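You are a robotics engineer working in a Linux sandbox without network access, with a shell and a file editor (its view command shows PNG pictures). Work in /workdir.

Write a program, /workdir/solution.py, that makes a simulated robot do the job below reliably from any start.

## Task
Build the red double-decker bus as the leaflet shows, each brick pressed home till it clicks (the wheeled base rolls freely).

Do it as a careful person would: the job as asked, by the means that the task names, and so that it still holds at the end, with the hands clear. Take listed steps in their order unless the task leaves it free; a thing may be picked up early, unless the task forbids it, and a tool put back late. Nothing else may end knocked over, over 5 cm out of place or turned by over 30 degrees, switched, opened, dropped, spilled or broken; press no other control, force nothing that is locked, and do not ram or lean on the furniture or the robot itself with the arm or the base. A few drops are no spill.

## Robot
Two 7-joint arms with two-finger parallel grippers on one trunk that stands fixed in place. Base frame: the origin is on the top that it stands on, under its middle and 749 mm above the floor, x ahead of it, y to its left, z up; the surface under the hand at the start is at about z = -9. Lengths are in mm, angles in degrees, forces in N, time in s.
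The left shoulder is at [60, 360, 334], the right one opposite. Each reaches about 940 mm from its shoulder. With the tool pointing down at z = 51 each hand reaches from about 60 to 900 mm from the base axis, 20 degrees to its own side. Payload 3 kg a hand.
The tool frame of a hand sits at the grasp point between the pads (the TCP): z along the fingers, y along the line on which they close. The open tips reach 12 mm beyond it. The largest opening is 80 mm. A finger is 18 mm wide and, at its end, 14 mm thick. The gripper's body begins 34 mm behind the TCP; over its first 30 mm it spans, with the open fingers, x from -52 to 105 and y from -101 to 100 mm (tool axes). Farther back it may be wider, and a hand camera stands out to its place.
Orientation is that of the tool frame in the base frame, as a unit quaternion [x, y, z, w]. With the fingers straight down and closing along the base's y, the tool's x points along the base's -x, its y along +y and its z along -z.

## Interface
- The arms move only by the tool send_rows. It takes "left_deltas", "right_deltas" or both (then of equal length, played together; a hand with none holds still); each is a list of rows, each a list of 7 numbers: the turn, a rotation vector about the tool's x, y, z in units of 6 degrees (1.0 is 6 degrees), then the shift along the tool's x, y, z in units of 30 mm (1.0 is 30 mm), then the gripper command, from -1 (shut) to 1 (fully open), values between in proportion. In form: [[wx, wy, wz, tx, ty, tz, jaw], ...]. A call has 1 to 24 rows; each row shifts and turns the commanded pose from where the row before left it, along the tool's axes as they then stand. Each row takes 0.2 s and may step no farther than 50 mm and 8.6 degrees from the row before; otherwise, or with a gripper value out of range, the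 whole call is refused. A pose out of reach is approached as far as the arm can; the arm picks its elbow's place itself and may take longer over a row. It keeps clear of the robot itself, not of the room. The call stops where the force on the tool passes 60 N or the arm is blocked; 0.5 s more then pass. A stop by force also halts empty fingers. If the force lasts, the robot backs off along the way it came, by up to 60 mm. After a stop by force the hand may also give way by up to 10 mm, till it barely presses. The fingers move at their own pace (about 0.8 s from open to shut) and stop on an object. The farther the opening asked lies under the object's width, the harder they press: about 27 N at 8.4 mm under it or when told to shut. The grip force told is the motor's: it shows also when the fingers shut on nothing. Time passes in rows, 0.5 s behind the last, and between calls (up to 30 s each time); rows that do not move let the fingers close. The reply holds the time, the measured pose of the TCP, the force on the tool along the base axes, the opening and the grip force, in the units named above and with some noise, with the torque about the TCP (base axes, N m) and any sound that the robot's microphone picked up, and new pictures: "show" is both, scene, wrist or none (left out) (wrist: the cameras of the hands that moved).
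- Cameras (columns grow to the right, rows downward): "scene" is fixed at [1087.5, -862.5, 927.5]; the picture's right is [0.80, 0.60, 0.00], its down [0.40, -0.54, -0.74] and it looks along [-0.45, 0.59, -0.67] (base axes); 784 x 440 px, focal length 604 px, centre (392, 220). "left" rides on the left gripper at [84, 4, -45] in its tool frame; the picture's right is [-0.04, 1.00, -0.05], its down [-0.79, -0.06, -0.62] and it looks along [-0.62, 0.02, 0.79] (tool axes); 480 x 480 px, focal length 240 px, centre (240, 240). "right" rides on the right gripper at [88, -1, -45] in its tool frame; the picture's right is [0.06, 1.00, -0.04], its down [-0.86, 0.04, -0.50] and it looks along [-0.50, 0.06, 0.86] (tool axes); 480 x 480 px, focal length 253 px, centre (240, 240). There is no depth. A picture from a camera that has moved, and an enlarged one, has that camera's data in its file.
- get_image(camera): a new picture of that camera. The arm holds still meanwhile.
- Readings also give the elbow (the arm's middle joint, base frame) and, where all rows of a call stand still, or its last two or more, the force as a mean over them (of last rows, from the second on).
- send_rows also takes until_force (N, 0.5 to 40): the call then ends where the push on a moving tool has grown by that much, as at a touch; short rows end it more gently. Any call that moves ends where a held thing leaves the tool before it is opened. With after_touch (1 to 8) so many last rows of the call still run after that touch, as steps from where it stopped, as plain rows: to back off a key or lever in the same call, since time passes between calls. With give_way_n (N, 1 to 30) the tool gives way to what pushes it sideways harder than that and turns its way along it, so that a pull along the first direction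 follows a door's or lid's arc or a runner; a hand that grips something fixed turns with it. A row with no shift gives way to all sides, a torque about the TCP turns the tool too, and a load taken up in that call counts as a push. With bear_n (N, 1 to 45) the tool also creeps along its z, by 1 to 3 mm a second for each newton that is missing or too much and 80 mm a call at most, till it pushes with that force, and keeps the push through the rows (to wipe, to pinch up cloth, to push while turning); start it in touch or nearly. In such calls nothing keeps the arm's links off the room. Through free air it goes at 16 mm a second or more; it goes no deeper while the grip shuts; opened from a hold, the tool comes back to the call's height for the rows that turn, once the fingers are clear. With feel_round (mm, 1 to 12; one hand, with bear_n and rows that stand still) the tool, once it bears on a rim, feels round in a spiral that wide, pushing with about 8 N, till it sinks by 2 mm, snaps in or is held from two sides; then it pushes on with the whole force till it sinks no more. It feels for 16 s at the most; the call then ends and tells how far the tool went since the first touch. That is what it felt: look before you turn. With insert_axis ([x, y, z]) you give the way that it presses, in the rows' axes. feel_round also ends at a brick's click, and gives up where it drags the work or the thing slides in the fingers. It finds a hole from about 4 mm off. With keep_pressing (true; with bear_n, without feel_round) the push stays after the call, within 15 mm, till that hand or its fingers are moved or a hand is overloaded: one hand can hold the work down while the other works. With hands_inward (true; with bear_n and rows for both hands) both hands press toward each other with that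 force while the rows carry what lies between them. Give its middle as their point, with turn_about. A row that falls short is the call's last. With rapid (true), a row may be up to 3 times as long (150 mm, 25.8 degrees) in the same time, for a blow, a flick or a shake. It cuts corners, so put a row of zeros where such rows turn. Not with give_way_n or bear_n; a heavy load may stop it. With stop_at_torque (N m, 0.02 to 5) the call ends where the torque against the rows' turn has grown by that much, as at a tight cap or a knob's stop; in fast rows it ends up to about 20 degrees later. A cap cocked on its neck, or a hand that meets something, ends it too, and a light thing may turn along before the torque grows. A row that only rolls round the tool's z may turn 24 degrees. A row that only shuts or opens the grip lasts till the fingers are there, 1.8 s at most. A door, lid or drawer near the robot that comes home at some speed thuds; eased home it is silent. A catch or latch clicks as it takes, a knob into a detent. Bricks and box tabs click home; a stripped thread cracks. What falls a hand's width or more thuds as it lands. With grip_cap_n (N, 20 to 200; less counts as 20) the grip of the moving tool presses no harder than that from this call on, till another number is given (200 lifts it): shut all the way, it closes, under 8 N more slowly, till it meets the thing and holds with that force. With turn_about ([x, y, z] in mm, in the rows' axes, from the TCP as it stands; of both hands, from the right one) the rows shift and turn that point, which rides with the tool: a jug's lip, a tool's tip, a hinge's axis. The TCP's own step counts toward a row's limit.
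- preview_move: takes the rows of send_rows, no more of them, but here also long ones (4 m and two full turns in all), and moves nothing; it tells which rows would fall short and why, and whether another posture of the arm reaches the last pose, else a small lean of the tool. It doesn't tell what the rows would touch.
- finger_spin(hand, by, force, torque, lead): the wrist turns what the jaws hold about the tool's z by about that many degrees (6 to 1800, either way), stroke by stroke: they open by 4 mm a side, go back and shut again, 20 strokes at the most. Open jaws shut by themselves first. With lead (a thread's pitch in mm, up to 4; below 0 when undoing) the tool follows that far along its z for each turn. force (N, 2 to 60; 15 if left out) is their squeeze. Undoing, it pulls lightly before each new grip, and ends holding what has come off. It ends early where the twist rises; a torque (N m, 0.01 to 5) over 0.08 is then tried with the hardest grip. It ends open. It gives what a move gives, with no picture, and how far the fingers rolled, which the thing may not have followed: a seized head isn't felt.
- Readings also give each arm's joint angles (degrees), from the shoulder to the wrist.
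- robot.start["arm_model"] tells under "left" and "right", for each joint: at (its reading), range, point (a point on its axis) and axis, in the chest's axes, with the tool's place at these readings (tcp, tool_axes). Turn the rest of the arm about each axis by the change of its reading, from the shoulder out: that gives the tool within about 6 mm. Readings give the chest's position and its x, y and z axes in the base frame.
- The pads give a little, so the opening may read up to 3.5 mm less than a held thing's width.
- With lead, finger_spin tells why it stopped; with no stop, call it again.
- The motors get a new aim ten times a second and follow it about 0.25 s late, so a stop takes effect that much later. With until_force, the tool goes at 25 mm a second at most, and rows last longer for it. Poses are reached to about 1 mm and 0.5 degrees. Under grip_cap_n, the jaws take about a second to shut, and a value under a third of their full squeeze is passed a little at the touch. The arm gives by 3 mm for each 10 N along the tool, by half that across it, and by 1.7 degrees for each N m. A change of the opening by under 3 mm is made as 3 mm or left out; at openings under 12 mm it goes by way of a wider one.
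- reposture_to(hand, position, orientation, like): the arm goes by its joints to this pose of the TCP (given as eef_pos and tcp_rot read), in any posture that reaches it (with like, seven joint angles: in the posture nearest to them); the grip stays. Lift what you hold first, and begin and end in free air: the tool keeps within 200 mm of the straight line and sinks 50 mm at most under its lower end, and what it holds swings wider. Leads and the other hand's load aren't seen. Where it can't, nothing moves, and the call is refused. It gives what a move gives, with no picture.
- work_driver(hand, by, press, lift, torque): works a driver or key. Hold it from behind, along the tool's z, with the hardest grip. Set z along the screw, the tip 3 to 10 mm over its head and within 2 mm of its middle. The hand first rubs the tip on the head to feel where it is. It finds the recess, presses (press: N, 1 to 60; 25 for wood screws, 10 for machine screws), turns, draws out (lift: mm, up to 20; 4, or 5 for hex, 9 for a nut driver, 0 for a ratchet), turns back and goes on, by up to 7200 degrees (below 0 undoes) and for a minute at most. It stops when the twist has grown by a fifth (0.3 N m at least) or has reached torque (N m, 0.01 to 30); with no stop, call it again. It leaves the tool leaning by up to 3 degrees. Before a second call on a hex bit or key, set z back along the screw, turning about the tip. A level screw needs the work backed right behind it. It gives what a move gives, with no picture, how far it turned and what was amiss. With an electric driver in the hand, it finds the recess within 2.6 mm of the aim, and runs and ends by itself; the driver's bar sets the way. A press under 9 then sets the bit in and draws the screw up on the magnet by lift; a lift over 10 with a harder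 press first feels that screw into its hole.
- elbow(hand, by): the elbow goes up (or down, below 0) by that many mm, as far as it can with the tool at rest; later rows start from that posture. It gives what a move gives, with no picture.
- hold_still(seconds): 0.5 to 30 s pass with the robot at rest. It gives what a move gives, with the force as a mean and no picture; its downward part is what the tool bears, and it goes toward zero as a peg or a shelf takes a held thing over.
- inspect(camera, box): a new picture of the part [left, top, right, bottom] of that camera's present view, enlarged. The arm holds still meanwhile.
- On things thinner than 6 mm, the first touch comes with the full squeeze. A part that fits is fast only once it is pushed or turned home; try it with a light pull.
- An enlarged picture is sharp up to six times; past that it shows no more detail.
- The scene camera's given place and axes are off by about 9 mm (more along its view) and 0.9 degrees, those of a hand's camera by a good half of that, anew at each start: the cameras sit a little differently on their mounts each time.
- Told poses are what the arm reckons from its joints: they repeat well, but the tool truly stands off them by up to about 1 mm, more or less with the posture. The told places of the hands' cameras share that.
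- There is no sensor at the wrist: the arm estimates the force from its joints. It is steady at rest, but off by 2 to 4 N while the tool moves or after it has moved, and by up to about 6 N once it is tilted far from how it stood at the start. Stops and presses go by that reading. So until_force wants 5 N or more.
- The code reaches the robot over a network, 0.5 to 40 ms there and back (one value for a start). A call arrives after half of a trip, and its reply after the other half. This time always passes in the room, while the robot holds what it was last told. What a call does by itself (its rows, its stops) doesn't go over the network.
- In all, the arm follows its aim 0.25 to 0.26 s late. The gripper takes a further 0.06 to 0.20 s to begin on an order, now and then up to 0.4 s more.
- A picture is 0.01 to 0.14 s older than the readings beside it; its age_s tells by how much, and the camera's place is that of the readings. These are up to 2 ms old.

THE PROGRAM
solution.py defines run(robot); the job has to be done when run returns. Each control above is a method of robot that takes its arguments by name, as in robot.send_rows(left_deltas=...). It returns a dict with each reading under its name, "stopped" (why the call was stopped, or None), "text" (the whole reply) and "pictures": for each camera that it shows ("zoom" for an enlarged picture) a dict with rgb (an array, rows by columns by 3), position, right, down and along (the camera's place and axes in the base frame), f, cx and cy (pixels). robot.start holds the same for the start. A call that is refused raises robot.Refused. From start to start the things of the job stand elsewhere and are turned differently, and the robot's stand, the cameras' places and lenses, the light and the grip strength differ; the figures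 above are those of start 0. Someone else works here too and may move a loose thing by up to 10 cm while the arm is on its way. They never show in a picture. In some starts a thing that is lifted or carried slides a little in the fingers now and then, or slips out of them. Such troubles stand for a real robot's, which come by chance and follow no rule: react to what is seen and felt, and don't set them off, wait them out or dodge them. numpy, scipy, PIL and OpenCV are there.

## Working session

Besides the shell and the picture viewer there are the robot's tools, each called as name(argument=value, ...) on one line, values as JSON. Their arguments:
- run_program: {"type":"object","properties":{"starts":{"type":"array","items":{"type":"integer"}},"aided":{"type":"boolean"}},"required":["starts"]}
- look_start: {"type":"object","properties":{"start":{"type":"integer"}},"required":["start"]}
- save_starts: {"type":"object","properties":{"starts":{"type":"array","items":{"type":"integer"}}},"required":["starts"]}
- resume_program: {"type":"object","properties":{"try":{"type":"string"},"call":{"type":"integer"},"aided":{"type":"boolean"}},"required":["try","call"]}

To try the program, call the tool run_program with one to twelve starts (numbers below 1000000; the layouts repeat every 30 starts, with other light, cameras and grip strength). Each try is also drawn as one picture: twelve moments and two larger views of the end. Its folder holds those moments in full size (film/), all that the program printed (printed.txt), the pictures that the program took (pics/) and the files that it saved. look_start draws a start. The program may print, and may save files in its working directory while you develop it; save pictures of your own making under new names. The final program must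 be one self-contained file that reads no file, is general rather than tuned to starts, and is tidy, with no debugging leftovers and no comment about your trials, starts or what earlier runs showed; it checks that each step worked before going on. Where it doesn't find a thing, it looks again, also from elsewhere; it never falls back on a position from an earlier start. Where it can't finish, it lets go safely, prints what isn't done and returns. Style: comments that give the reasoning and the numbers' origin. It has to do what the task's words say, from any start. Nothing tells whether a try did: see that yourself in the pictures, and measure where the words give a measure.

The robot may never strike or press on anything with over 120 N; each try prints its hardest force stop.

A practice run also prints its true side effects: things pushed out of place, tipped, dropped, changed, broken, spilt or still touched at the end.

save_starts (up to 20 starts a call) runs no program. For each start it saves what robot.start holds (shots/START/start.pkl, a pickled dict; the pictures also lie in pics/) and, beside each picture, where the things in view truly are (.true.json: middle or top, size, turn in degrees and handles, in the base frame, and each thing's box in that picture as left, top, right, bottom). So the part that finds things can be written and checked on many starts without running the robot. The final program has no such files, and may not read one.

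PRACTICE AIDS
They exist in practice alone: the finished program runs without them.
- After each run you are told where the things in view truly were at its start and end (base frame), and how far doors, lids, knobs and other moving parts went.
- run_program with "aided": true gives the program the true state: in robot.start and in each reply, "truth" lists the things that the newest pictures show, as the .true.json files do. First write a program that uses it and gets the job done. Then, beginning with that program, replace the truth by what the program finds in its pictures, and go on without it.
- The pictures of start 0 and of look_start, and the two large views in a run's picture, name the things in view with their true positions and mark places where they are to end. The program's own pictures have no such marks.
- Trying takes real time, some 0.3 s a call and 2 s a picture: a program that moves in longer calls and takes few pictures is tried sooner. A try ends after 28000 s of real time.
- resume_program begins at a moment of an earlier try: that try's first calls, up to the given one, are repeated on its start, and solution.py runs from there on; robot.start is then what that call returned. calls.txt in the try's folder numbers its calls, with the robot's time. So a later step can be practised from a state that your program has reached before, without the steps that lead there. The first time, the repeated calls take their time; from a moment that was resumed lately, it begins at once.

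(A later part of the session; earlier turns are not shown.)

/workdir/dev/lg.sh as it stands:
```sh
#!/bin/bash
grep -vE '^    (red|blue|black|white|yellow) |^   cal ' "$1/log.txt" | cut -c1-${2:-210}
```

```bash
cd /workdir/dev; ./lg.sh ../runs/030_start90000 200 | grep -B14 -A14 "SETBACK" | grep -v "^     " | head -70
```

```text
   examine right red 2x5 plate mark 0.84 change [-0.21 -0.31 -0.73 -0.06 -0.31  0.23] z -0.73 tilt 0.32
   hover right yaw 0 lean 0.0 open 40.6 cost -7.25 mark 0.9 [-0.26  1.21  0.51  0.14 -0.    0.01]
   shut short -0.87 z 14.33 err [0.09 0.4  0.63] 30.5 41.4 [-1.  -1.  -0.8] 139.6
   load mark 0.87 [-0.31  0.19  0.56 -0.12 -0.04  0.04] sd [0.12 0.02 0.07 0.12 0.07 0.05]
   put red 2x5 plate [ 479.83 -231.31   -1.13] 41.51 tipped 0.0 lean 0.4 short 1.37 [-1.6  0.3 -1.6] [ 14.5  25.    1.6 145.4  -5.1  10.2 -20.4]
MOVE black 2x2 brick [ 479.05 -144.65   -1.13] 148.4
   examine right black 2x2 brick mark 0.85 change [-0.17  1.65  0.37 -0.08  0.07 -0.14] z 0.37 tilt 0.11
   hover right yaw 0 lean 0.0 open 40.6 cost -7.25 mark 0.89 [-0.25  0.09  0.4  -0.   -0.04  0.08]
   shut short -0.24 z 18.96 err [ 0.42 -0.26 -0.04] 30.8 41.0 [-0.3 -0.8 -0.7] 156.1
   load mark 0.87 [ 0.05  0.16  0.42 -0.08  0.04  0.18] sd [0.14 0.03 0.07 0.13 0.11 0.16]
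   put black 2x2 brick [ 376.16 -240.45   -0.76] 26.31 tipped 0.0 lean 0.42 short 5.21 [-1.9  0.  -0.6] [ 18.6  16.7   1.  163.8  -3.1  -0.7  -3.4]
SETBACK 1 the black 2x2 brick met something as it was put down
   straighten [ -3.  13.  34.  86.   2. 101.  28.] [ 22.  11.   5.  85.   7. 102.  24.] [-0.24 -0.08 -0.31  0.13 -0.12  0.08]
mat [512.79 -61.85  -0.76] -3.58 [169.85 349.68   0.  ] 0.74 board [303.6   13.37  -9.76] -0.76 0.92
MOVE BUS [528.07 -22.25  -1.6 ] [576.48 -39.51  -0.44] -3.63
   straighten [ 21.  25.  15. 121. -10.  35.  58.] [ 35.  24.   0. 121.  -0.  35.  51.] [-0.15  0.33  0.03  0.01  0.07  0.04]
   examine right black 2x10 base mark 0.8 change [ 1.02 -0.83  1.09 -0.55 -0.25 -0.04] z 0.23 tilt 0.09
   hover right yaw 0 lean 0.0 open 40.6 cost -7.25 mark 0.74 [-0.18  0.08  0.21 -0.15 -0.13 -0.08]
   shut short -0.67 z 33.93 err [-0.65  0.39 -0.57] 30.8 40.6 [-2.6 -0.7 -1.5] 216.8
   load mark 0.7 [-0.16  0.16  0.28  0.07  0.09  0.05] sd [0.04 0.05 0.05 0.19 0.05 0.05]
   put black 2x10 base [576.85 -39.65  -0.53] 176.26 tipped 0.0 lean 0.1 short 0.9 [0.5 0.5 0.5] [   1.5   43.4   30.1  110.9  -36.4   35.4 -120.9]
   straighten [ 13.  29.  20. 114. -15.  39. -45.] [ 32.  28.  -0. 114.   0.  38. -55.] [-0.29  0.22  0.11 -0.11  0.15 -0.07]
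   examine right black 2x10 base mark 0.7 change [ 0.17 -0.11 -0.35 -0.31  0.01 -0.07] z -0.26 tilt 0.31
ADD 1 red 2x4 brick [631.95  87.46  -0.53] 228.3 cpu 80.22
   examine left red 2x4 brick mark 0.82 change [-1.61 -1.22 -0.28  0.17  0.17  0.02] z -0.28 tilt 0.24
   hover left yaw 180 lean 0.0 open 40.6 cost -7.25 mark 0.83 [-0.04 -0.17 -0.    0.16  0.06 -0.01]
--
   pressed 0 0 click True True [-1.26 -0.07 -0.21  0.21  0.44  0.37] [-0.7 -0.2 -1.7]
   straighten [ 10.  22.  23. 115. -11.  45. -48.] [ 31.  20.   1. 115.  -0.  44. -55.] [-0.13 -0.02 -0.08  0.11  0.01 -0.13]
   examine right black 2x10 base mark 0.75 change [ 2.01 -0.1  -0.21  0.17 -0.04 -0.27] z 0.18 tilt 0.22
   marks 0.7 0.77
   CHECK True [-0.07 -0.24 -0.28 -0.17  0.54 -0.38]
ADD 12 black 2x2 brick [ 381.11 -384.39   -0.58] 646.5 cpu 117.81
   straighten [ 10.  -6. -16. 170.  -6.  16. -55.] [ -5.  -6.   0. 170.   0.  16. -59.] [ 0.41  0.11  0.02 -0.19 -0.02 -0.1 ]
   examine right black 2x2 brick mark 0.82 change [ 0.05  0.48 -0.41  0.17  0.09 -0.14] z -0.41 tilt 0.19
   hover right yaw 0 lean 0.0 open 40.6 cost -7.25 mark 0.09 [ 0.53 -2.22 -0.17 -1.8   1.65  5.4 ]
SETBACK 12 the black 2x2 brick isn't where it was
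   straighten [-11.  -1.  25. 101.   6.  99.  18.] [-11.  -1.  25. 101.   6.  99.  18.] [-0.24 -0.37  0.31  0.01 -0.04  0.09]
mat [512.29 -62.63  -0.99] -3.6 [170.01 350.03   0.  ] 0.78 board [303.08  12.74  -9.99] -0.86 0.91
   find_bus 0.78 [567.49 -40.13  -0.6 ] 176.75 0.22 was [568.58 -40.32  -0.85]
ADD 12 black 2x2 brick [ 464.01 -352.51   -0.99] 673.9 cpu 130.72
   examine right black 2x2 brick mark 0.84 change [ 0.55  0.08  0.17 -0.03  0.03 -0.54] z 0.17 tilt 0.04
   hover right yaw 0 lean 0.0 open 40.6 cost -7.25 mark 0.86 [-0.25 -0.08  0.57 -0.02 -0.02  0.04]
   shut short -0.28 z 18.72 err [ 0.3   0.47 -0.28] 30.8 40.9 [-0.1 -1.4 -0.2] 695.3
   load mark 0.83 [-0.08  0.16  0.2  -0.04  0.12  0.01] sd [0.14 0.03 0.07 0.14 0.11 0.17]
   bus mark 0.77 [-1.28  0.2   0.08 -0.12  0.2  -0.09] sd [0.03 0.03 0.1  0.16 0.1  0.06] [  -8.   25.   44.  126.  -28.   38. -121.]
```

```bash
cd /workdir/dev; R=../runs/030_start840017; awk '$2>280 && $2<305' $R/calls.txt | tr '\n' ';'; ls $R/pics | grep png | awk -F_ '$1>150 && $1<230' | sort -n | tr '\n' ' '; ./lg.sh $R 170 | grep -v "^     press" | awk '/SETBACK 3 the yellow 2x2 brick sticks/{n++} n>=2' | head -42
```

```text
159 280.4 s send_rows;160 280.4 s inspect;161 280.5 s inspect;162 282.3 s send_rows;163 283.5 s send_rows;164 284.2 s send_rows;165 284.9 s send_rows;166 285.7 s send_rows;167 286.4 s send_rows;168 287.3 s send_rows;169 288.4 s send_rows;170 292.0 s send_rows;171 292.0 s inspect;172 300.0 s send_rows;173 300.0 s get_image;174 300.0 s inspect;175 300.1 s inspect;176 300.1 s inspect;177 300.1 s inspect;178 300.1 s inspect;179 300.2 s inspect;180 303.3 s send_rows;181 303.4 s get_image;182 303.4 s inspect;183 303.4 s inspect;184 303.4 s inspect;185 303.5 s inspect;186 303.5 s inspect;187 303.5 s inspect;188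 303.6 s inspect;189 303.6 s inspect;154_zoom.png 159_zoom.png 162_zoom.png 167_zoom.png 168_zoom.png 181_zoom.png 183_zoom.png 185_zoom.png 186_zoom.png 197_zoom.png 199_right.png 200_zoom.png 201_zoom.png 202_zoom.png 203_zoom.png 204_zoom.png 205_zoom.png 208_right.png 209_zoom.png 210_zoom.png 211_zoom.png 212_zoom.png 213_zoom.png 214_zoom.png 215_zoom.png 216_zoom.png 219_right.png 220_zoom.png 221_zoom.png 222_zoom.png 223_zoom.png 224_zoom.png 225_zoom.png 226_zoom.png 227_zoom.png 228_zoom.png 229_zoom.png SETBACK 3 the yellow 2x2 brick sticks to the bus where it doesn't belong
   straighten [ 55.  13. -31.  84.  10. 104.  11.] [ 27.  11.   2.  84.   5. 104.  15.] [ 0.17 -0.36  0.69  0.07 -0.02 -0.15]
mat [ 549.8  -229.85    5.16] 14.36 [169.85 349.68   0.  ] 0.51 board [ 358.52 -124.39   -3.84] 14.48 0.42
   find_bus 0.31 [ 735.67 -431.78   -1.03] -62.32 9.07 was [ 409.2  -199.48    0.02]
SETBACK 3 the bus isn't to be seen
mat [ 548.46 -230.96    5.16] 14.08 [170.02 350.04   0.  ] 0.71 board [ 334.49 -290.14   -3.84] 9.19 0.83
   find_bus 0.82 [ 549.52 -387.22    7.2 ] 61.89 1.73 was [ 409.2  -199.48    0.02]
mat [ 548.96 -230.78    5.16] 14.16 [170.01 350.03   0.  ] 0.71 board [ 334.74 -291.01   -3.84] 9.12 0.84
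   find_bus 0.76 [ 549.87 -388.51    5.88] 61.85 0.38 was [ 549.52 -387.22    7.2 ]
   hunt yellow 2x2 brick still missing 0 (array([ 577.98, -332.14,   38.97]), np.float64(0.8817333406988183))
   examine right black 2x10 base mark 0.74 change [-0.9   0.68 -0.47 -0.23  0.26  0.02] z 0.24 tilt 0.27
   marks 0.84 0.72
   CHECK False [-0.13 -0.16 -0.08  0.05 -0.43 -0.42]
   examine right black 2x10 base mark 0.75 change [-0.35  0.18 -0.1  -0.02  0.18 -0.03] z 0.37 tilt 0.33
   marks 0.84 0.73
   CHECK False [-0.21 -0.15 -0.17  0.04  0.2  -0.43]
   straighten [ 10.   9. -13. 140.   5.  31.  21.] [ -1.   9.  -2. 140.   1.  31.  24.] [-0.11  0.27 -0.29 -0.22 -0.02 -0.04]
   examine right black 2x10 base mark 0.75 change [ 0.13 -0.46 -0.34  0.02  0.15 -0.12] z 0.2 tilt 0.32
   marks 0.84 0.73
   CHECK False [-0.14 -0.1  -0.03 -0.07  0.12 -0.34]
MOVE BUS [ 548.94 -388.88    5.42] [ 433.58 -175.88    5.16] 104.12
   examine right black 2x10 base mark 0.82 change [-0.01  0.46  0.02  0.2  -0.09 -0.09] z 0.29 tilt 0.25
   hover right yaw 0 lean 0.0 open 40.6 cost -7.25 mark 0.8 [-0.15  0.11  0.1  -0.03 -0.23  0.02]
   shut short -0.04 z 34.56 err [ 0.03 -0.05  0.06] 31.7 66.3 [-0.8  0.9  1.7] 1077.5
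   load mark 0.65 [-0.21  0.09  0.17  0.12 -0.01 -0.19] sd [0.03 0.04 0.03 0.13 0.03 0.04]
      stopped 1085.0 stopped in row 8 (right hand): the force on the tool changed by as much as was asked; the commanded pose now l [ 433.6 -175.3   40. ] [-1.4  1.3 -0.9
   put black 2x10 base [ 433.56 -175.5     5.44] 104.1 tipped 0.0 lean 0.39 short 1.06 [-0.8  1.1 -0.1] [  7.   19.1  14.5 150.3 -23.2  12.4 -60.8]
   straighten [ -12.   -1.   39.  153.    1.   27. -168.] [ -12.   -1.   39.  153.    1.   27. -168.] [ 0.05 -0.16  0.   -0.07 -0.01  0.06]
   examine right black 2x10 base mark 0.76 change [ 0.05 -0.25  0.18  0.18  0.   -0.1 ] z -0.11 tilt 0.18
ADD 4 black 2x2 brick [ 454.94 -465.49    5.44] 1093.5 cpu 639.91
   straighten [-32.   4.  17. 155.  -3.  21. -81.] [-21.   4.   6. 155.  -0.  21. -83.] [-0.13 -0.16  0.08 -0.02 -0.1  -0.17]
   examine right black 2x2 brick mark 0.87 change [ 0.67 -0.7  -0.82 -0.17 -0.04 -0.31] z -0.82 tilt 0.18
   hover right yaw 0 lean 0.0 open 40.6 cost -7.25 mark 0.94 [-0.22 -0.11  0.66  0.02 -0.22  0.23]
   shut short -0.02 z 19.08 err [-0.05 -0.01  0.08] 30.7 66.0 [-1.2  1.8 -0.4] 1104.8
   load mark 0.89 [-0.84  0.06 -0.07  0.08 -0.17  0.11] sd [0.14 0.03 0.07 0.13 0.11 0.16]
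   bus mark 0.83 [ 0.3  -0.64  1.11 -0.2   0.03  0.02] sd [0.04 0.03 0.13 0.18 0.12 0.05] [ 44.   4. -25. 155.   6.  21.  89.]
     stage [ 0.44  0.38 -5.74  0.23  0.23  0.13] away 0.0
     stage [ 0.52  0.5  -5.94  0.23  0.23  0.13] away 0.0
     stage [-0.04 -0.97 -5.65 -0.22 -0.15  0.12] away 0.0
     stage [ 0.49  0.19 -5.44 -0.22 -0.15  0.12] away 0.0
     stage [ 0.32  0.46 -5.94  0.16  0.14 -0.36] away 0.0
     stage [-0.19 -0.39 -6.05  0.16  0.14 -0.36] away 0.0
```

```bash
cd /workdir/dev; wc -l src/*.py; cat src/f_job.py
```

```text
   206 src/a_head.py
   253 src/b_fit.py
   413 src/c_find.py
   190 src/d_hand.py
   244 src/e_table.py
   626 src/f_job.py
    22 src/g_run.py
  1954 total


# ---------------------------------------------------------------- the job
TOUCH = 7.0            # the force reading wanders by up to 4 N while the arm moves
HARDEST_PRESS = 48.0   # a push fit takes up to 42 N, and the arm stops itself at 60 N
STANDOFF = LOOSE_HEIGHT + 12   # from this high above its place, a part clears its neighbour's studs
# Under a light push, a part that is in line sinks about 1 mm over the studs' bevels.
ENTERED = STUD_HEIGHT - 0.65


class Builder:
    def __init__(self, robot):
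        self.hands = [Hand(robot, side) for side in ("left", "right")]
        # The task gives the table at about z = -9, which puts the mat's top at about 0.
        mat, _ = find_mat([view_of(picture) for picture in robot.start["pictures"].values()], 0.0)
        self.table = Table(self.hands, mat)
        self.shots = []      # the last photographs: hand, plain view, enlarged view
        self.targets = []    # for each check of a camera: the hand, and the place of the part used
        self.sited = False   # whether a place for building has been chosen
        self.site = None     # that place, while the bus has yet to be brought there

    @property
    def built(self):
        """How many blocks of the bus are in place, the base included."""
        return len(self.table.bus.shape) if self.table.bus else 0

    def build(self):
        """Takes stock and builds on until the bus is whole."""
        self.empty_hands()
        self.survey()
        self.finish_last_part()
        for _ in range(3 * len(BUS)):
            if self.built == len(BUS):
                return
            if not self.arrange():
                self.add(BUS[self.built])
        raise Setback("the parts can't be laid out so that each can be taken")

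    # ------------------------------------------------------------ moving
    def nearest_hand(self, point):
        return min(self.hands, key=lambda hand: np.linalg.norm(point - hand.shoulder))

    def park(self, hand):
        """Takes the hand aside, out of the other one's way and out of its pictures."""
        rest = pointing_down([400, 490 * hand.outward, 380], 0)
        if np.linalg.norm(hand.pose[:3, 3] - rest[:3, 3]) > 30:
            self.travel(hand, rest, alone=True)

    def travel(self, hand, goal, alone=False):
        """Takes the hand to the goal through free air; the other one makes way first."""
        if not alone:
            self.park(next(other for other in self.hands if other is not hand))
        why = hand.follow(self.table.route(hand, goal))
        miss = twist_between(hand.pose, goal)
        if why or np.linalg.norm(miss[:3]) > 10 or np.linalg.norm(miss[3:]) > 4:
            note('   miss', miss, goal[:3, 3], hand.reading('joint angles'))  #DEV
            raise Setback(f"the {hand.side} hand didn't get where it was sent ({why or 'out of reach'})")

    def go_and_look(self, hand, goal):
        """Takes the empty hand to a viewpoint well above everything, with the arm in its upright posture."""
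        if abs(hand.reading("joint angles")[2]) > 90:
            # An arm that is wound this far only unwinds calmly where its upper arm stands vertical.
            self.travel(hand, pointing_down(hand.shoulder + [560, 0, 20], 0))
            hand.straighten()
        self.travel(hand, goal)
        hand.straighten()

    def lower(self, hand, *poses):
        """Moves slowly through the poses unless something is touched. Returns by how much it stays too high."""
        if hand.follow(poses, pace=5, rest=0, until_force=TOUCH):
            hand.follow([])
        return hand.pose[2, 3] - poses[-1][2, 3]

    # ------------------------------------------------------------ looking
    def photograph(self, stray):
        """Pictures from high above each half of the mat; stray moves the viewpoints by up to so many mm."""
        self.shots = []
        for side in (1, -1):
            spot = place(self.table.mat.pose, [20, 150 * side, 445] + RANDOM.uniform(-stray, stray, 3) * [0.5, 1, 0])
            poses = np.array([pointing_down(spot - [back, 0, 0], heading(self.table.mat.pose[:, 0]), 20)
                              for back in range(0, 300, 20)])
            hand = self.nearest_hand(spot)
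            self.go_and_look(hand, poses[hand.reaches(poses, 20).argmax()])
            self.shots.append((hand, *hand.panorama(self.table.mat.grown([45 + stray, 45 + stray, 0]))))

    def interpret(self, thorough=False):
        """Finds mat, leaflet, bus and loose parts in the last photographs; if thorough, tumbled parts too."""
        table = self.table
        wide, sharp = ([shot[0].corrected(shot[column]) for shot in self.shots] for column in (1, 2))
        table.mat, _ = find_mat(wide, table.level)
        m1 = _  #DEV
        table.board, _ = find_board(wide, table.mat)
        note('mat', table.mat.pose[:3, 3], heading(table.mat.pose[:, 0]), table.mat.high, m1, 'board', table.board.pose[:3, 3], heading(table.board.pose[:, 0]), _)  #DEV
        begun = table.bus is not None and len(table.bus.shape) > 1
        if begun:
            self.find_bus(sharp)
        for view, plain in zip(sharp, wide):
            plain.blockers += [table.board]
            view.blockers += [table.board] + (table.bus.boxes() if begun else [])
        things = recognise(sharp, wide, table.mat, FORMS if begun else (BASE, *FORMS))
        for t in things: note('   ', t.kind, t.foot.round(1), round(heading(t.pose[:, 0])), 'tilt', round(tilt_of(t.pose)), t.info)  #DEV
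        if not begun:
            table.bus = next((thing for thing in things if thing.kind == BASE), None)
        table.parts = []
        for thing in things:
            self.register(thing)
        if thorough and table.bus:
            # Long parts first, since a short one also fits the end of a long one.
            for kind in sorted(self.missing().elements(), key=lambda kind: -kind.studs):
                self.register(hunt(sharp, wide, table.mat, [table.bus, *table.parts], kind))
                note('   hunt', kind, 'still missing', self.missing()[kind], table.parts and (table.parts[-1].foot, tilt_of(table.parts[-1].pose)))  #DEV

    def register(self, part):
        # The set has no spare parts, so one too many is a chance likeness.
        if part and self.missing()[part.kind]:
            bed = self.table.bed_of(part)
            self.table.parts.append(part if bed is None else part.at(levelled(part.pose, bed)))

    def find_bus(self, views):
        """Looks for the begun bus where it was last seen, and failing that everywhere."""
        table, bus = self.table, self.table.bus
        spread, doubt = [2, 2, 0, 0, 0, 1.5], [99, 99, 1.5, 3, 3, 30]
        found = best_of(locate(view, bus.at(levelled(bus.pose, table.level)), spread, doubt, 300) for view in views)
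        if found.mark < 0.6:
            # It may also stand askew, with wheels off the mat.
            spread, doubt = [2, 2, 1, 3, 1, 1.5], [99, 99, 4, 9, 3, 30]
            for view in views:
                rough = best_of([found] + [match(view, bus.at(pose), spread, doubt, 150)
                                           for pose in bus_guesses(view, table.mat, bus.shape)])
                either_way = [twisted(rough.pose, [0, 0, 0, 0, 0, about]) for about in (0, 180)]
                found = best_of([found] + [locate(view, bus.at(pose), spread, doubt, 500) for pose in either_way])
        note('   find_bus', found.mark, found.pose[:3, 3], heading(found.pose[:, 0]), tilt_of(found.pose), 'was', bus.foot)  #DEV
        if not found.good:
            raise Setback("the bus isn't to be seen")
        bus.pose = found.pose

    def come_above(self, hand, thing, yaw):
        """Brings the thing into close view, along yaw or against it where there is room and nothing hides it."""
        point = thing.summit()
        away = unit((point - hand.shoulder) * [1, 1, 0])
        poses = np.array([pointing_down(point + height * UP, yaw + aside)
                          for height in (80, 130) for aside in (0, 180, -90, 90)]
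                         + [pointing_down(point + 130 * UP + shift * away, heading(away), 20) for shift in (80, -120)])
        points = thing.body().grid(8)
        hidden = [sum(box.hides(points, eye).mean() for box in self.table.boxes(thing)) > 0.4
                  for eye in (poses @ hand.mount)[:, :3, 3]]
        order = np.lexsort([abs(hand.roll(poses) - hand.roll(hand.pose[None])), np.arange(len(poses)) // 2, hidden])
        free = self.table.admits(hand, poses[order], FULL_OPENING, [box.grown(15) for box in self.table.boxes()], 5)
        if not free.any():
            raise Setback(f"the {hand.side} hand has no room for a close look")
        self.go_and_look(hand, poses[order][free.argmax()])

    def look_at(self, hand, thing, margin):
        """An enlarged view of the thing, in which all else counts as being in the way."""
        view = hand.look(thing.hull().grown(margin))
        view.blockers += self.table.boxes(thing)
        return view

    def examine(self, hand, thing, yaw=None):
        """Brings the thing's pose up to date from a close view along yaw, or else from its side. Returns that view."""
        self.come_above(hand, thing, heading(thing.pose[:, 1]) if yaw is None else yaw)
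        view = self.look_at(hand, thing, 14)
        found = locate(view, thing, [3, 3, 2, 4, 4, 2], [20, 20, 4, 15, 15, 20], 800)
        note('   examine', hand.side, thing.kind, 'mark', found.mark, 'change', twist_between(thing.pose, found.pose), 'z', found.pose[2, 3] - self.table.level, 'tilt', tilt_of(found.pose))  #DEV
        if not found.good or tilt_of(inverse(thing.pose) @ found.pose) > 25:
            raise Setback(f"the {thing.kind} isn't where it was")
        thing.pose = found.pose
        return view

    def calibrate(self, hand):
        """Finds how the camera truly sits on the hand, from four views of one part that have to agree."""
        table, options = self.table, []
        for rank, part in enumerate(table.parts):
            bearing = heading(part.foot - hand.shoulder)
            poses = np.array([pointing_down(part.foot + height * UP, bearing - hand.outward * yaw, lean)
                              for yaw, height, lean in ((40, 200, 0), (-50, 130, 0), (40, 110, 25), (130, 130, 0))])
            if inset(table.mat, part.foot) > 35 and table.admits(hand, poses, FULL_OPENING, [], 20).all():
                distance = np.linalg.norm((part.foot - hand.shoulder)[:2])
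                # Before the cameras are checked, only the colour is sure to tell a brick from a plate.
                doubtful = {"blue": 0, "yellow": 1, "white": 2, "black": 2, "red": 3}[part.kind.colour]
                used = sum(inset(part.hull(), spot) > 0 for other, spot in self.targets if other is hand)
                cost = abs(distance - 560) / 30 + rank + 10 * doubtful + 25 * used
                options.append((cost, part, poses))
        if not options:
            raise Setback(f"no part lies where the {hand.side} camera can be checked on it")
        _, part, poses = min(options, key=lambda option: option[0])
        self.targets.append((hand, part.foot))
        crown, sightings = crown_of(part.shape), []

        def misfit(twists):
            mount, truth = twisted(hand.told_mount, twists[:6]), twisted(part.pose @ crown, twists[6:])
            misses = [weight @ twist_between(truth, tool @ mount @ seen) for tool, seen, weight in sightings]
            return np.concatenate([twists[:6] / [5, 5, 5, 0.5, 0.5, 0.5], *misses])   # the told mount's stated error

        for number, pose in enumerate(poses):
            self.go_and_look(hand, pose)
            spread = 8 if number < 2 else 3
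            view = hand.look(part.hull().grown(3 * spread))
            found = locate(view, part, [spread, spread, spread / 2, 2, 2, 2], [30, 30, 15, 5, 5, 10])
            if found.mark < 0.68:
                raise Setback(f"the {part.kind} isn't clearly to be seen where it was")
            # The arm's own errors, 0.3 mm and 0.08 degrees, add to those of the fit.
            weight = np.linalg.inv(np.linalg.cholesky(found.covariance + np.diag([0.3] * 3 + [0.08] * 3) ** 2))
            sightings.append((view.camera @ inverse(hand.mount), inverse(view.camera) @ found.pose @ crown, weight))
            result = least_squares(misfit, np.zeros(12))
            hand.mount = twisted(hand.told_mount, result.x[:6])
            part.pose = twisted(part.pose @ crown, result.x[6:]) @ inverse(crown)
            note('   cal', hand.side, part.kind, found.mark, result.x[:6], abs(result.fun).max(), part.foot)  #DEV
        if abs(result.fun[6:]).max() > 4.5:
            hand.mount = hand.told_mount
            raise Setback(f"the {hand.side} camera's views of the {part.kind} disagree")
        hand.calibrated = True
        table.mat.pose[2, 3] = part.foot[2]

    def missing(self):
        return Counter(block.kind for block in BUS[self.built:]) - Counter(part.kind for part in self.table.parts)

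    def survey(self):
        """Finds everything afresh, looking from other places while something is missing."""
        for stray in (0, 60, 100):
            self.photograph(stray)
            if not all(hand.calibrated for hand in self.hands):
                self.interpret()
                for hand in self.hands:
                    if not hand.calibrated:
                        self.calibrate(hand)
            self.interpret(thorough=stray > 0)
            self.dump()  #DEV
            if not self.missing():
                break
        if self.built < 2 and (self.missing().total() > 2 or not self.built):
            # With so much amiss before anything is built, a camera's check may have gone wrong.
            self.forget_calibration()
            raise Setback("not to be seen: " + ", ".join(map(str, self.missing().elements())))
        if tilt_of(self.table.bus.pose) > 2:
            self.examine(self.nearest_hand(self.table.bus.foot), self.table.bus)

    def forget_calibration(self):
        self.table.mat.pose[2, 3] = 0
        for hand in self.hands:
            hand.mount, hand.calibrated = hand.told_mount, False

    def dump(self):  #DEV
        self.dumps = getattr(self, 'dumps', 0) + 1  #DEV
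        raw = lambda t: ([(tuple(b.kind), b.x, b.z) for b in t.shape], t.pose)  #DEV
        pickle.dump(dict(mat=tuple(self.table.mat), board=tuple(self.table.board), bus=self.table.bus and raw(self.table.bus), parts=[raw(t) for t in self.table.parts], mounts=[h.mount for h in self.hands], views=[[(cv2.imencode('.png', v.rgb)[1], v.camera, v.f, v.centre, [tuple(b) for b in v.blockers]) for v in map(s[0].corrected, s[1:])] for s in self.shots]), open(f'survey{self.dumps}.pkl', 'wb'))  #DEV

    # ------------------------------------------------------------ handling
    def pick(self, thing, plain):
< truncated lines 259-380 >
...0, 180))])
            tools = sites @ inverse(hand.load.pose)
            cost = abs(hand.roll(tools) - hand.roll(hand.pose[None])) + 360 * ~hand.reaches(tools)
            self.put_down(hand, sites[cost.argmin()])
            table.bus.pose, table.carried, self.site = sites[cost.argmin()], None, None
            self.examine(hand, table.bus)

    def arrange(self):
        """Moves one thing so that the bus stands well and leaves room to take each part. False if nothing needs it."""
        table, bus = self.table, self.table.bus
        stands_well = tilt_of(bus.pose) <= 3 and table.suit_building(bus.pose[None], 0)[0]
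        if self.site is None and not (self.sited and stands_well):
            self.site, self.sited = table.best_site(self.stuck()), True
            note('SITE', self.site[:3, 3], heading(self.site[:, 0]), 'from', bus.foot, heading(bus.pose[:, 0]))  #DEV
            if np.allclose(self.site, bus.pose):
                self.site = None
        # Before the first part goes on, some room is spared for the bus to roll while it is built.
        spare = 4.0 * (len(bus.shape) == 1)
        whole = Thing(BUS, bus.pose if self.site is None else self.site)
        finished = [box.grown([2 * spare, 0, 0]) for box in whole.boxes()]
        shunned = [box.grown(spare) for box in finished]
        awkward = [part for part in table.parts
                   if not table.takes(part, True, self.hands, table.boxes(part, bus) + shunned)
                   or clearance(frame()[None], part.boxes(), finished)[0] < spare + 3]
        for part in sorted(awkward, key=lambda part: -part.summit()[2] * (table.bed_of(part) is None)):
            if table.takes(part, False, self.hands):
                self.move_part(part, table.boxes(part) + finished)
                return True
        if self.site is not None and table.takes(bus, False, self.hands) \
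                and clearance(frame()[None], finished, table.boxes(bus))[0] > 0:
            self.move_bus(self.site)
            return True
        if not awkward and self.site is None:
            return False
        # What has to move is hemmed in: clear away its nearest neighbour, or else the bus.
        hemmed = (awkward + [bus])[0]
        gaps = {part: clearance(frame()[None], part.boxes(), hemmed.boxes())[0]
                for part in table.parts if part is not hemmed}
        for part in sorted(gaps, key=gaps.get):
            if gaps[part] < 24 and table.takes(part, False, self.hands):
                self.move_part(part, table.boxes(part) + finished + [hemmed.hull().grown(15)])
                return True
        if self.site is None and self.stuck():
            self.sited = False
            return True
        raise Setback(f"there is no room to take the {hemmed.kind}")

    def stuck(self):
        """The parts that can't be taken in any way until the bus is moved."""
        table = self.table
        return [part for part in table.parts if inset(table.bus.hull(), part.foot) > -110
                and not table.takes(part, False, self.hands)
                and table.takes(part, False, self.hands, table.boxes(part, table.bus))]

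    # ------------------------------------------------------------ building
    def press(self, hand, home, patience):
        """Pushes down from just above contact until the part clicks, which puts the TCP at about home.

        Returns whether the part went onto the studs and whether it clicked, and leaves the hand at
        rest where it got to. A part that merely stands on the studs is pressed with patience newtons
        at most: if it slipped in under the full force, it would strike home hard.

        The arm gives by about 0.5 mm for each newton, and as it gives, the tool also swerves
        away from the shoulder by a third of that. Each step allows for this and mends what
        is left, yielding 0.15 mm for each newton of sideways force so as not to fight the studs."""
        unloaded, inward = hand.reading("wrist_force"), unit((hand.shoulder - home) * [1, 1, 0])
        lead, force, entered, clicked = np.zeros(3), np.zeros(3), False, False
        entry = home[2] + ENTERED
        # Where the tool gets beyond home without a click, the part is sliding in the fingers.
        while not clicked and force[2] < (HARDEST_PRESS if entered else patience) and hand.pose[2, 3] > home[2] - 1.5:
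            before = hand.pose[:3, 3]
            step = 0.8 * (home - before + 0.15 * force) * [1, 1, 0] + 2.4 * (0.3 * inward * (force[2] > 3) - UP)
            why = hand.follow([frame(step) @ hand.aim], rest=0)
            lead += step - (hand.pose[:3, 3] - before)
            force = hand.reading("wrist_force") - unloaded
            if force[2] > 5:
                entry = max(entry, hand.pose[2, 3] - 1)
            entered, clicked = hand.pose[2, 3] < entry, hand.heard_click()
            note('     press', (hand.pose[:3, 3] - home), 'h', hand.pose[2, 3] - home[2], 'F', force, 'lead', lead, hand.reading('wrist_torque'))  #DEV
            if why:
                return entered, clicked
        hand.follow([frame(-lead) @ hand.aim], pace=5)
        return entered, clicked or hand.heard_click()

    def seating(self, hand, block):
        """The tool pose that puts the held part in the block's place."""
        seats = [self.table.bus.pose @ frame([block.x, 0, block.z], turn(0, 0, yaw)) for yaw in (0, 180)]
        tools = np.array(seats) @ inverse(hand.load.pose)
        # With the camera over the bus's middle, more of the bus is in view.
        outside = np.linalg.norm((tools @ hand.mount)[:, :2, 3] - self.table.bus.foot[:2], axis=1)
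        return tools[(outside + abs(hand.roll(tools)) / 5 + 999 * ~hand.reaches(tools)).argmin()]

    def sight_bus(self, hand):
        """Measures the bus from where the part hangs over it. False if it has moved since it was last seen."""
        bus, view = self.table.bus, self.view_past_load(hand)
        level, doubt = (bus.foot[2], 2) if hand.bus_level is None else (hand.bus_level, 0.6)
        found = match(view, bus.at(levelled(bus.pose, level)),
                      [1, 1, 0.5, 0, 0, 0.5], [9, 9, doubt, 0.2, 0.2, 0.5], 200)
        change = twist_between(bus.pose @ crown_of(bus.shape), found.pose @ crown_of(bus.shape))
        note('   bus mark', found.mark, change, 'sd', np.sqrt(np.diag(found.covariance)), hand.reading('joint angles').round())  #DEV
        if not found.good or abs(change[:3]).max() > 4:
            return False
        bus.pose, hand.bus_level = found.pose, found.pose[2, 3]
        return True

    def view_past_load(self, hand):
        pose, low, high = self.table.bus.body()
        view = hand.look(Box(pose, np.r_[low[:2], high[2] - 2 * LOOSE_HEIGHT], high).grown(3))
        view.blockers += [hand.load.at(view.camera @ inverse(hand.mount) @ hand.load.pose).hull().grown(0.5)]
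        return view

    def line_up(self, hand, block):
        """Holds the part above its place, and returns the tool pose that seats it as measured from there."""
        for _ in range(4):
            self.travel(hand, raised(self.seating(hand, block), STANDOFF))
            self.check_load(hand)
            if not self.sight_bus(hand):
                self.examine(hand, self.table.bus)
                continue
            goal = self.seating(hand, block)
            if np.linalg.norm(twist_between(hand.pose, raised(goal, STANDOFF))) < 8:
                return goal
        raise Setback(f"the {block.kind} can't be lined up with the bus")

    def comes_free(self, hand):
        """Lifts the held part off the studs. If the bus comes up with it, sets both down again."""
        bus, down, lift = self.table.bus, hand.pose, 6.5
        hand.follow([raised(down, lift)], pace=2)
        view = self.view_past_load(hand)
        found = best_of([match(view, bus, [1.5, 1.5, 0.5, 0, 0, 1], [9, 9, 2, 1, 1, 3], 300),
                         match(view, bus.at(raised(bus.pose, lift)), [1, 1, 1.5, 1, 2, 1], [2, 2, 3, 3, 5, 3], 300)])
        note('   free?', found.mark, twist_between(bus.pose, found.pose))  #DEV
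        if not found.good or (found.pose @ inverse(bus.pose) @ down)[2, 3] < down[2, 3] + lift / 2:
            return True
        self.lower(hand, down)
        return False

    def approach(self, hand, goal, aside):
        """Brings the held part to just above its studs, coming down aside of them. False if it meets something."""
        beside = frame(aside) @ goal
        if self.lower(hand, raised(beside, STANDOFF - 5), raised(beside, STUD_HEIGHT + 6.5)) > 1.5:
            return False
        # A touch would set the bus rolling, so a poor landing is repeated while still in the air.
        for tolerance in np.linspace(0.3, 0.5, 6):
            hand.follow([raised(goal, STUD_HEIGHT + 4.5), raised(goal, STUD_HEIGHT + 1.7)])
            note('     stage', twist_between(goal, hand.pose), 'away', aside @ goal[:3, 0])  #DEV
            if np.linalg.norm((hand.pose - goal)[:2, 3]) < tolerance:
                break
        return True

    def fit(self, hand, block):
        """Sets the held part on its studs and presses it. Returns whether it clicked; the fingers are still shut."""
        bus = self.table.bus
        # The studs take a part that is up to about 0.8 mm off. After two misses, feel round for them.
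        for shift in ((0, 0), (0, 0), (0.6, 0), (-0.6, 0), (0, 0.6), (0, -0.6), (0, 0)):
            goal = self.line_up(hand, block)
            # Parts lie only 0.4 mm apart, so it comes down beside its neighbour and closes up just above the studs.
            away = bus.pose[:3, 0] * (bus.shape[-1].z == block.z)
            goal = frame(bus.pose[:3, :2] @ shift + 0.15 * away) @ goal
            if self.approach(hand, goal, 2.2 * away):
                entered, clicked = self.press(hand, goal[:3, 3], patience=23)
                note('   pressed', *shift, 'click', clicked, entered, twist_between(goal, hand.pose), hand.reading('wrist_force'))  #DEV
                if entered or clicked or not self.comes_free(hand) and self.sight_bus(hand):
                    return clicked
            # The bus may have rolled on by whole studs, which only a view of all of it shows.
            self.examine(hand, bus)
        raise Setback(f"the {block.kind} won't go onto its studs")

    def add(self, block):
        """Builds one part into the bus."""
        table, bus = self.table, self.table.bus
        part = min((part for part in table.parts if part.kind == block.kind),
                   key=lambda part: -inset(bus.hull(), part.foot), default=None)
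        if part is None:
            raise Setback(f"no {block.kind} is to be seen")
        note('ADD', len(bus.shape), part.kind, part.foot, max(h.reply['time'] for h in self.hands), 'cpu', time.process_time())  #DEV
        hand = self.pick(part, plain=True)
        if hand:
            clicked = self.fit(hand, block)
            self.let_go(hand)
            self.secure(hand, block, clicked or hand.heard_click())

    def finish_last_part(self):
        """Presses the next part home if a setback has left it lying in its place."""
        table, block = self.table, BUS[self.built]
        seat = place(table.bus.pose, [block.x, 0, block.z + STUD_HEIGHT / 2])
        for part in table.parts:
            askew = wrap(heading(part.pose[:, 0]) - heading(table.bus.pose[:, 0]), 90 if part.kind.studs == 2 else 180)
            if part.kind == block.kind and np.linalg.norm(part.foot - seat) < 5 and abs(askew) < 6:
                table.parts.remove(part)
                self.secure(self.nearest_hand(seat), block, clicked=False)
                return

    def secure(self, hand, block, clicked):
        """Checks by eye that the part in the block's place is home, and presses it again if it isn't."""
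        bus, home = self.table.bus, False
        bus.shape += (block,)
        try:
            for presses in range(3):
                part, off = self.off_seat(hand)
                note('   CHECK', clicked, off)  #DEV
                in_line = np.linalg.norm(off[:2]) < (4 if clicked else 2)
                # A part that is flush after two more full presses is home even if its click went unheard.
                home = in_line and off[2] < 2 and (clicked or presses == 2)
                if home:
                    return
                if not in_line or presses and not clicked and off[2] > ENTERED:
                    self.table.parts.append(part)   # it has missed its studs, and will be taken off again
                    return
                clicked |= self.press_with_fingertips(hand, off[2])
            raise Setback(f"the {block.kind} didn't click home")
        finally:
            if not home:
                bus.shape = bus.shape[:-1]

    def off_seat(self, hand):
        """The newest part as seen from the side, and the twist by which it is off its place."""
        bus = self.table.bus
        *older, block = bus.shape
        view, seat = self.examine(hand, bus), frame([block.x, 0, block.z])
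        part = Thing((Block(block.kind),), bus.pose @ seat)
        # The studs of the parts behind it in its layer mustn't be taken for its own.
        _, low, high = part.hull().grown(1.5)
        view.blockers.append(Box(part.pose, low - [BASE.length, 0, 0], np.r_[low[0], high[1:]]))
        found = locate(view, part, [1, 1, 2, 2, 2, 1], [9] * 6, 300)
        if not found.good:
            raise Setback(f"the {block.kind} isn't in its place")
        # A part that is off its place has drawn the fit of the whole bus along with it.
        view.blockers[-1] = part.at(found.pose).hull()
        rest = locate(view, Thing(tuple(older), levelled(bus.pose, self.table.level)),
                      [2, 2, 1, 0, 0, 1], [9, 9, 3, 1, 1, 3], 400)
        note('   marks', found.mark, rest.mark)  #DEV
        if rest.good:
            bus.pose = rest.pose
        return part.at(found.pose), twist_between(bus.pose @ seat, found.pose)

    def press_with_fingertips(self, hand, proud):
        """Presses on the newest part from above, for when it slides in the grip before it clicks."""
        bus, block = self.table.bus, self.table.bus.shape[-1]
        spot = [block.x, 0, block.top + STUD_HEIGHT + TIP]
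        homes = np.array([levelled(bus.pose, bus.foot[2]) @ pointing_down(spot, yaw) for yaw in (0, 180)])
        home = homes[abs(hand.roll(homes)).argmin()]
        hand.set_opening(0)
        self.travel(hand, raised(home, 15))
        self.lower(hand, raised(home, max(proud, 0) + 2.5))
        return self.press(hand, home[:3, 3], patience=32)[1]

    def empty_hands(self):
        """Puts down whatever is still held, and opens the fingers."""
        table = self.table
        for hand in self.hands:
            if hand.load:
                self.put_down(hand, table.bus.pose if table.carried else table.spot_for(hand, table.boxes()))
            elif hand.opening == 0:
                self.let_go(hand)
        table.carried = None
```

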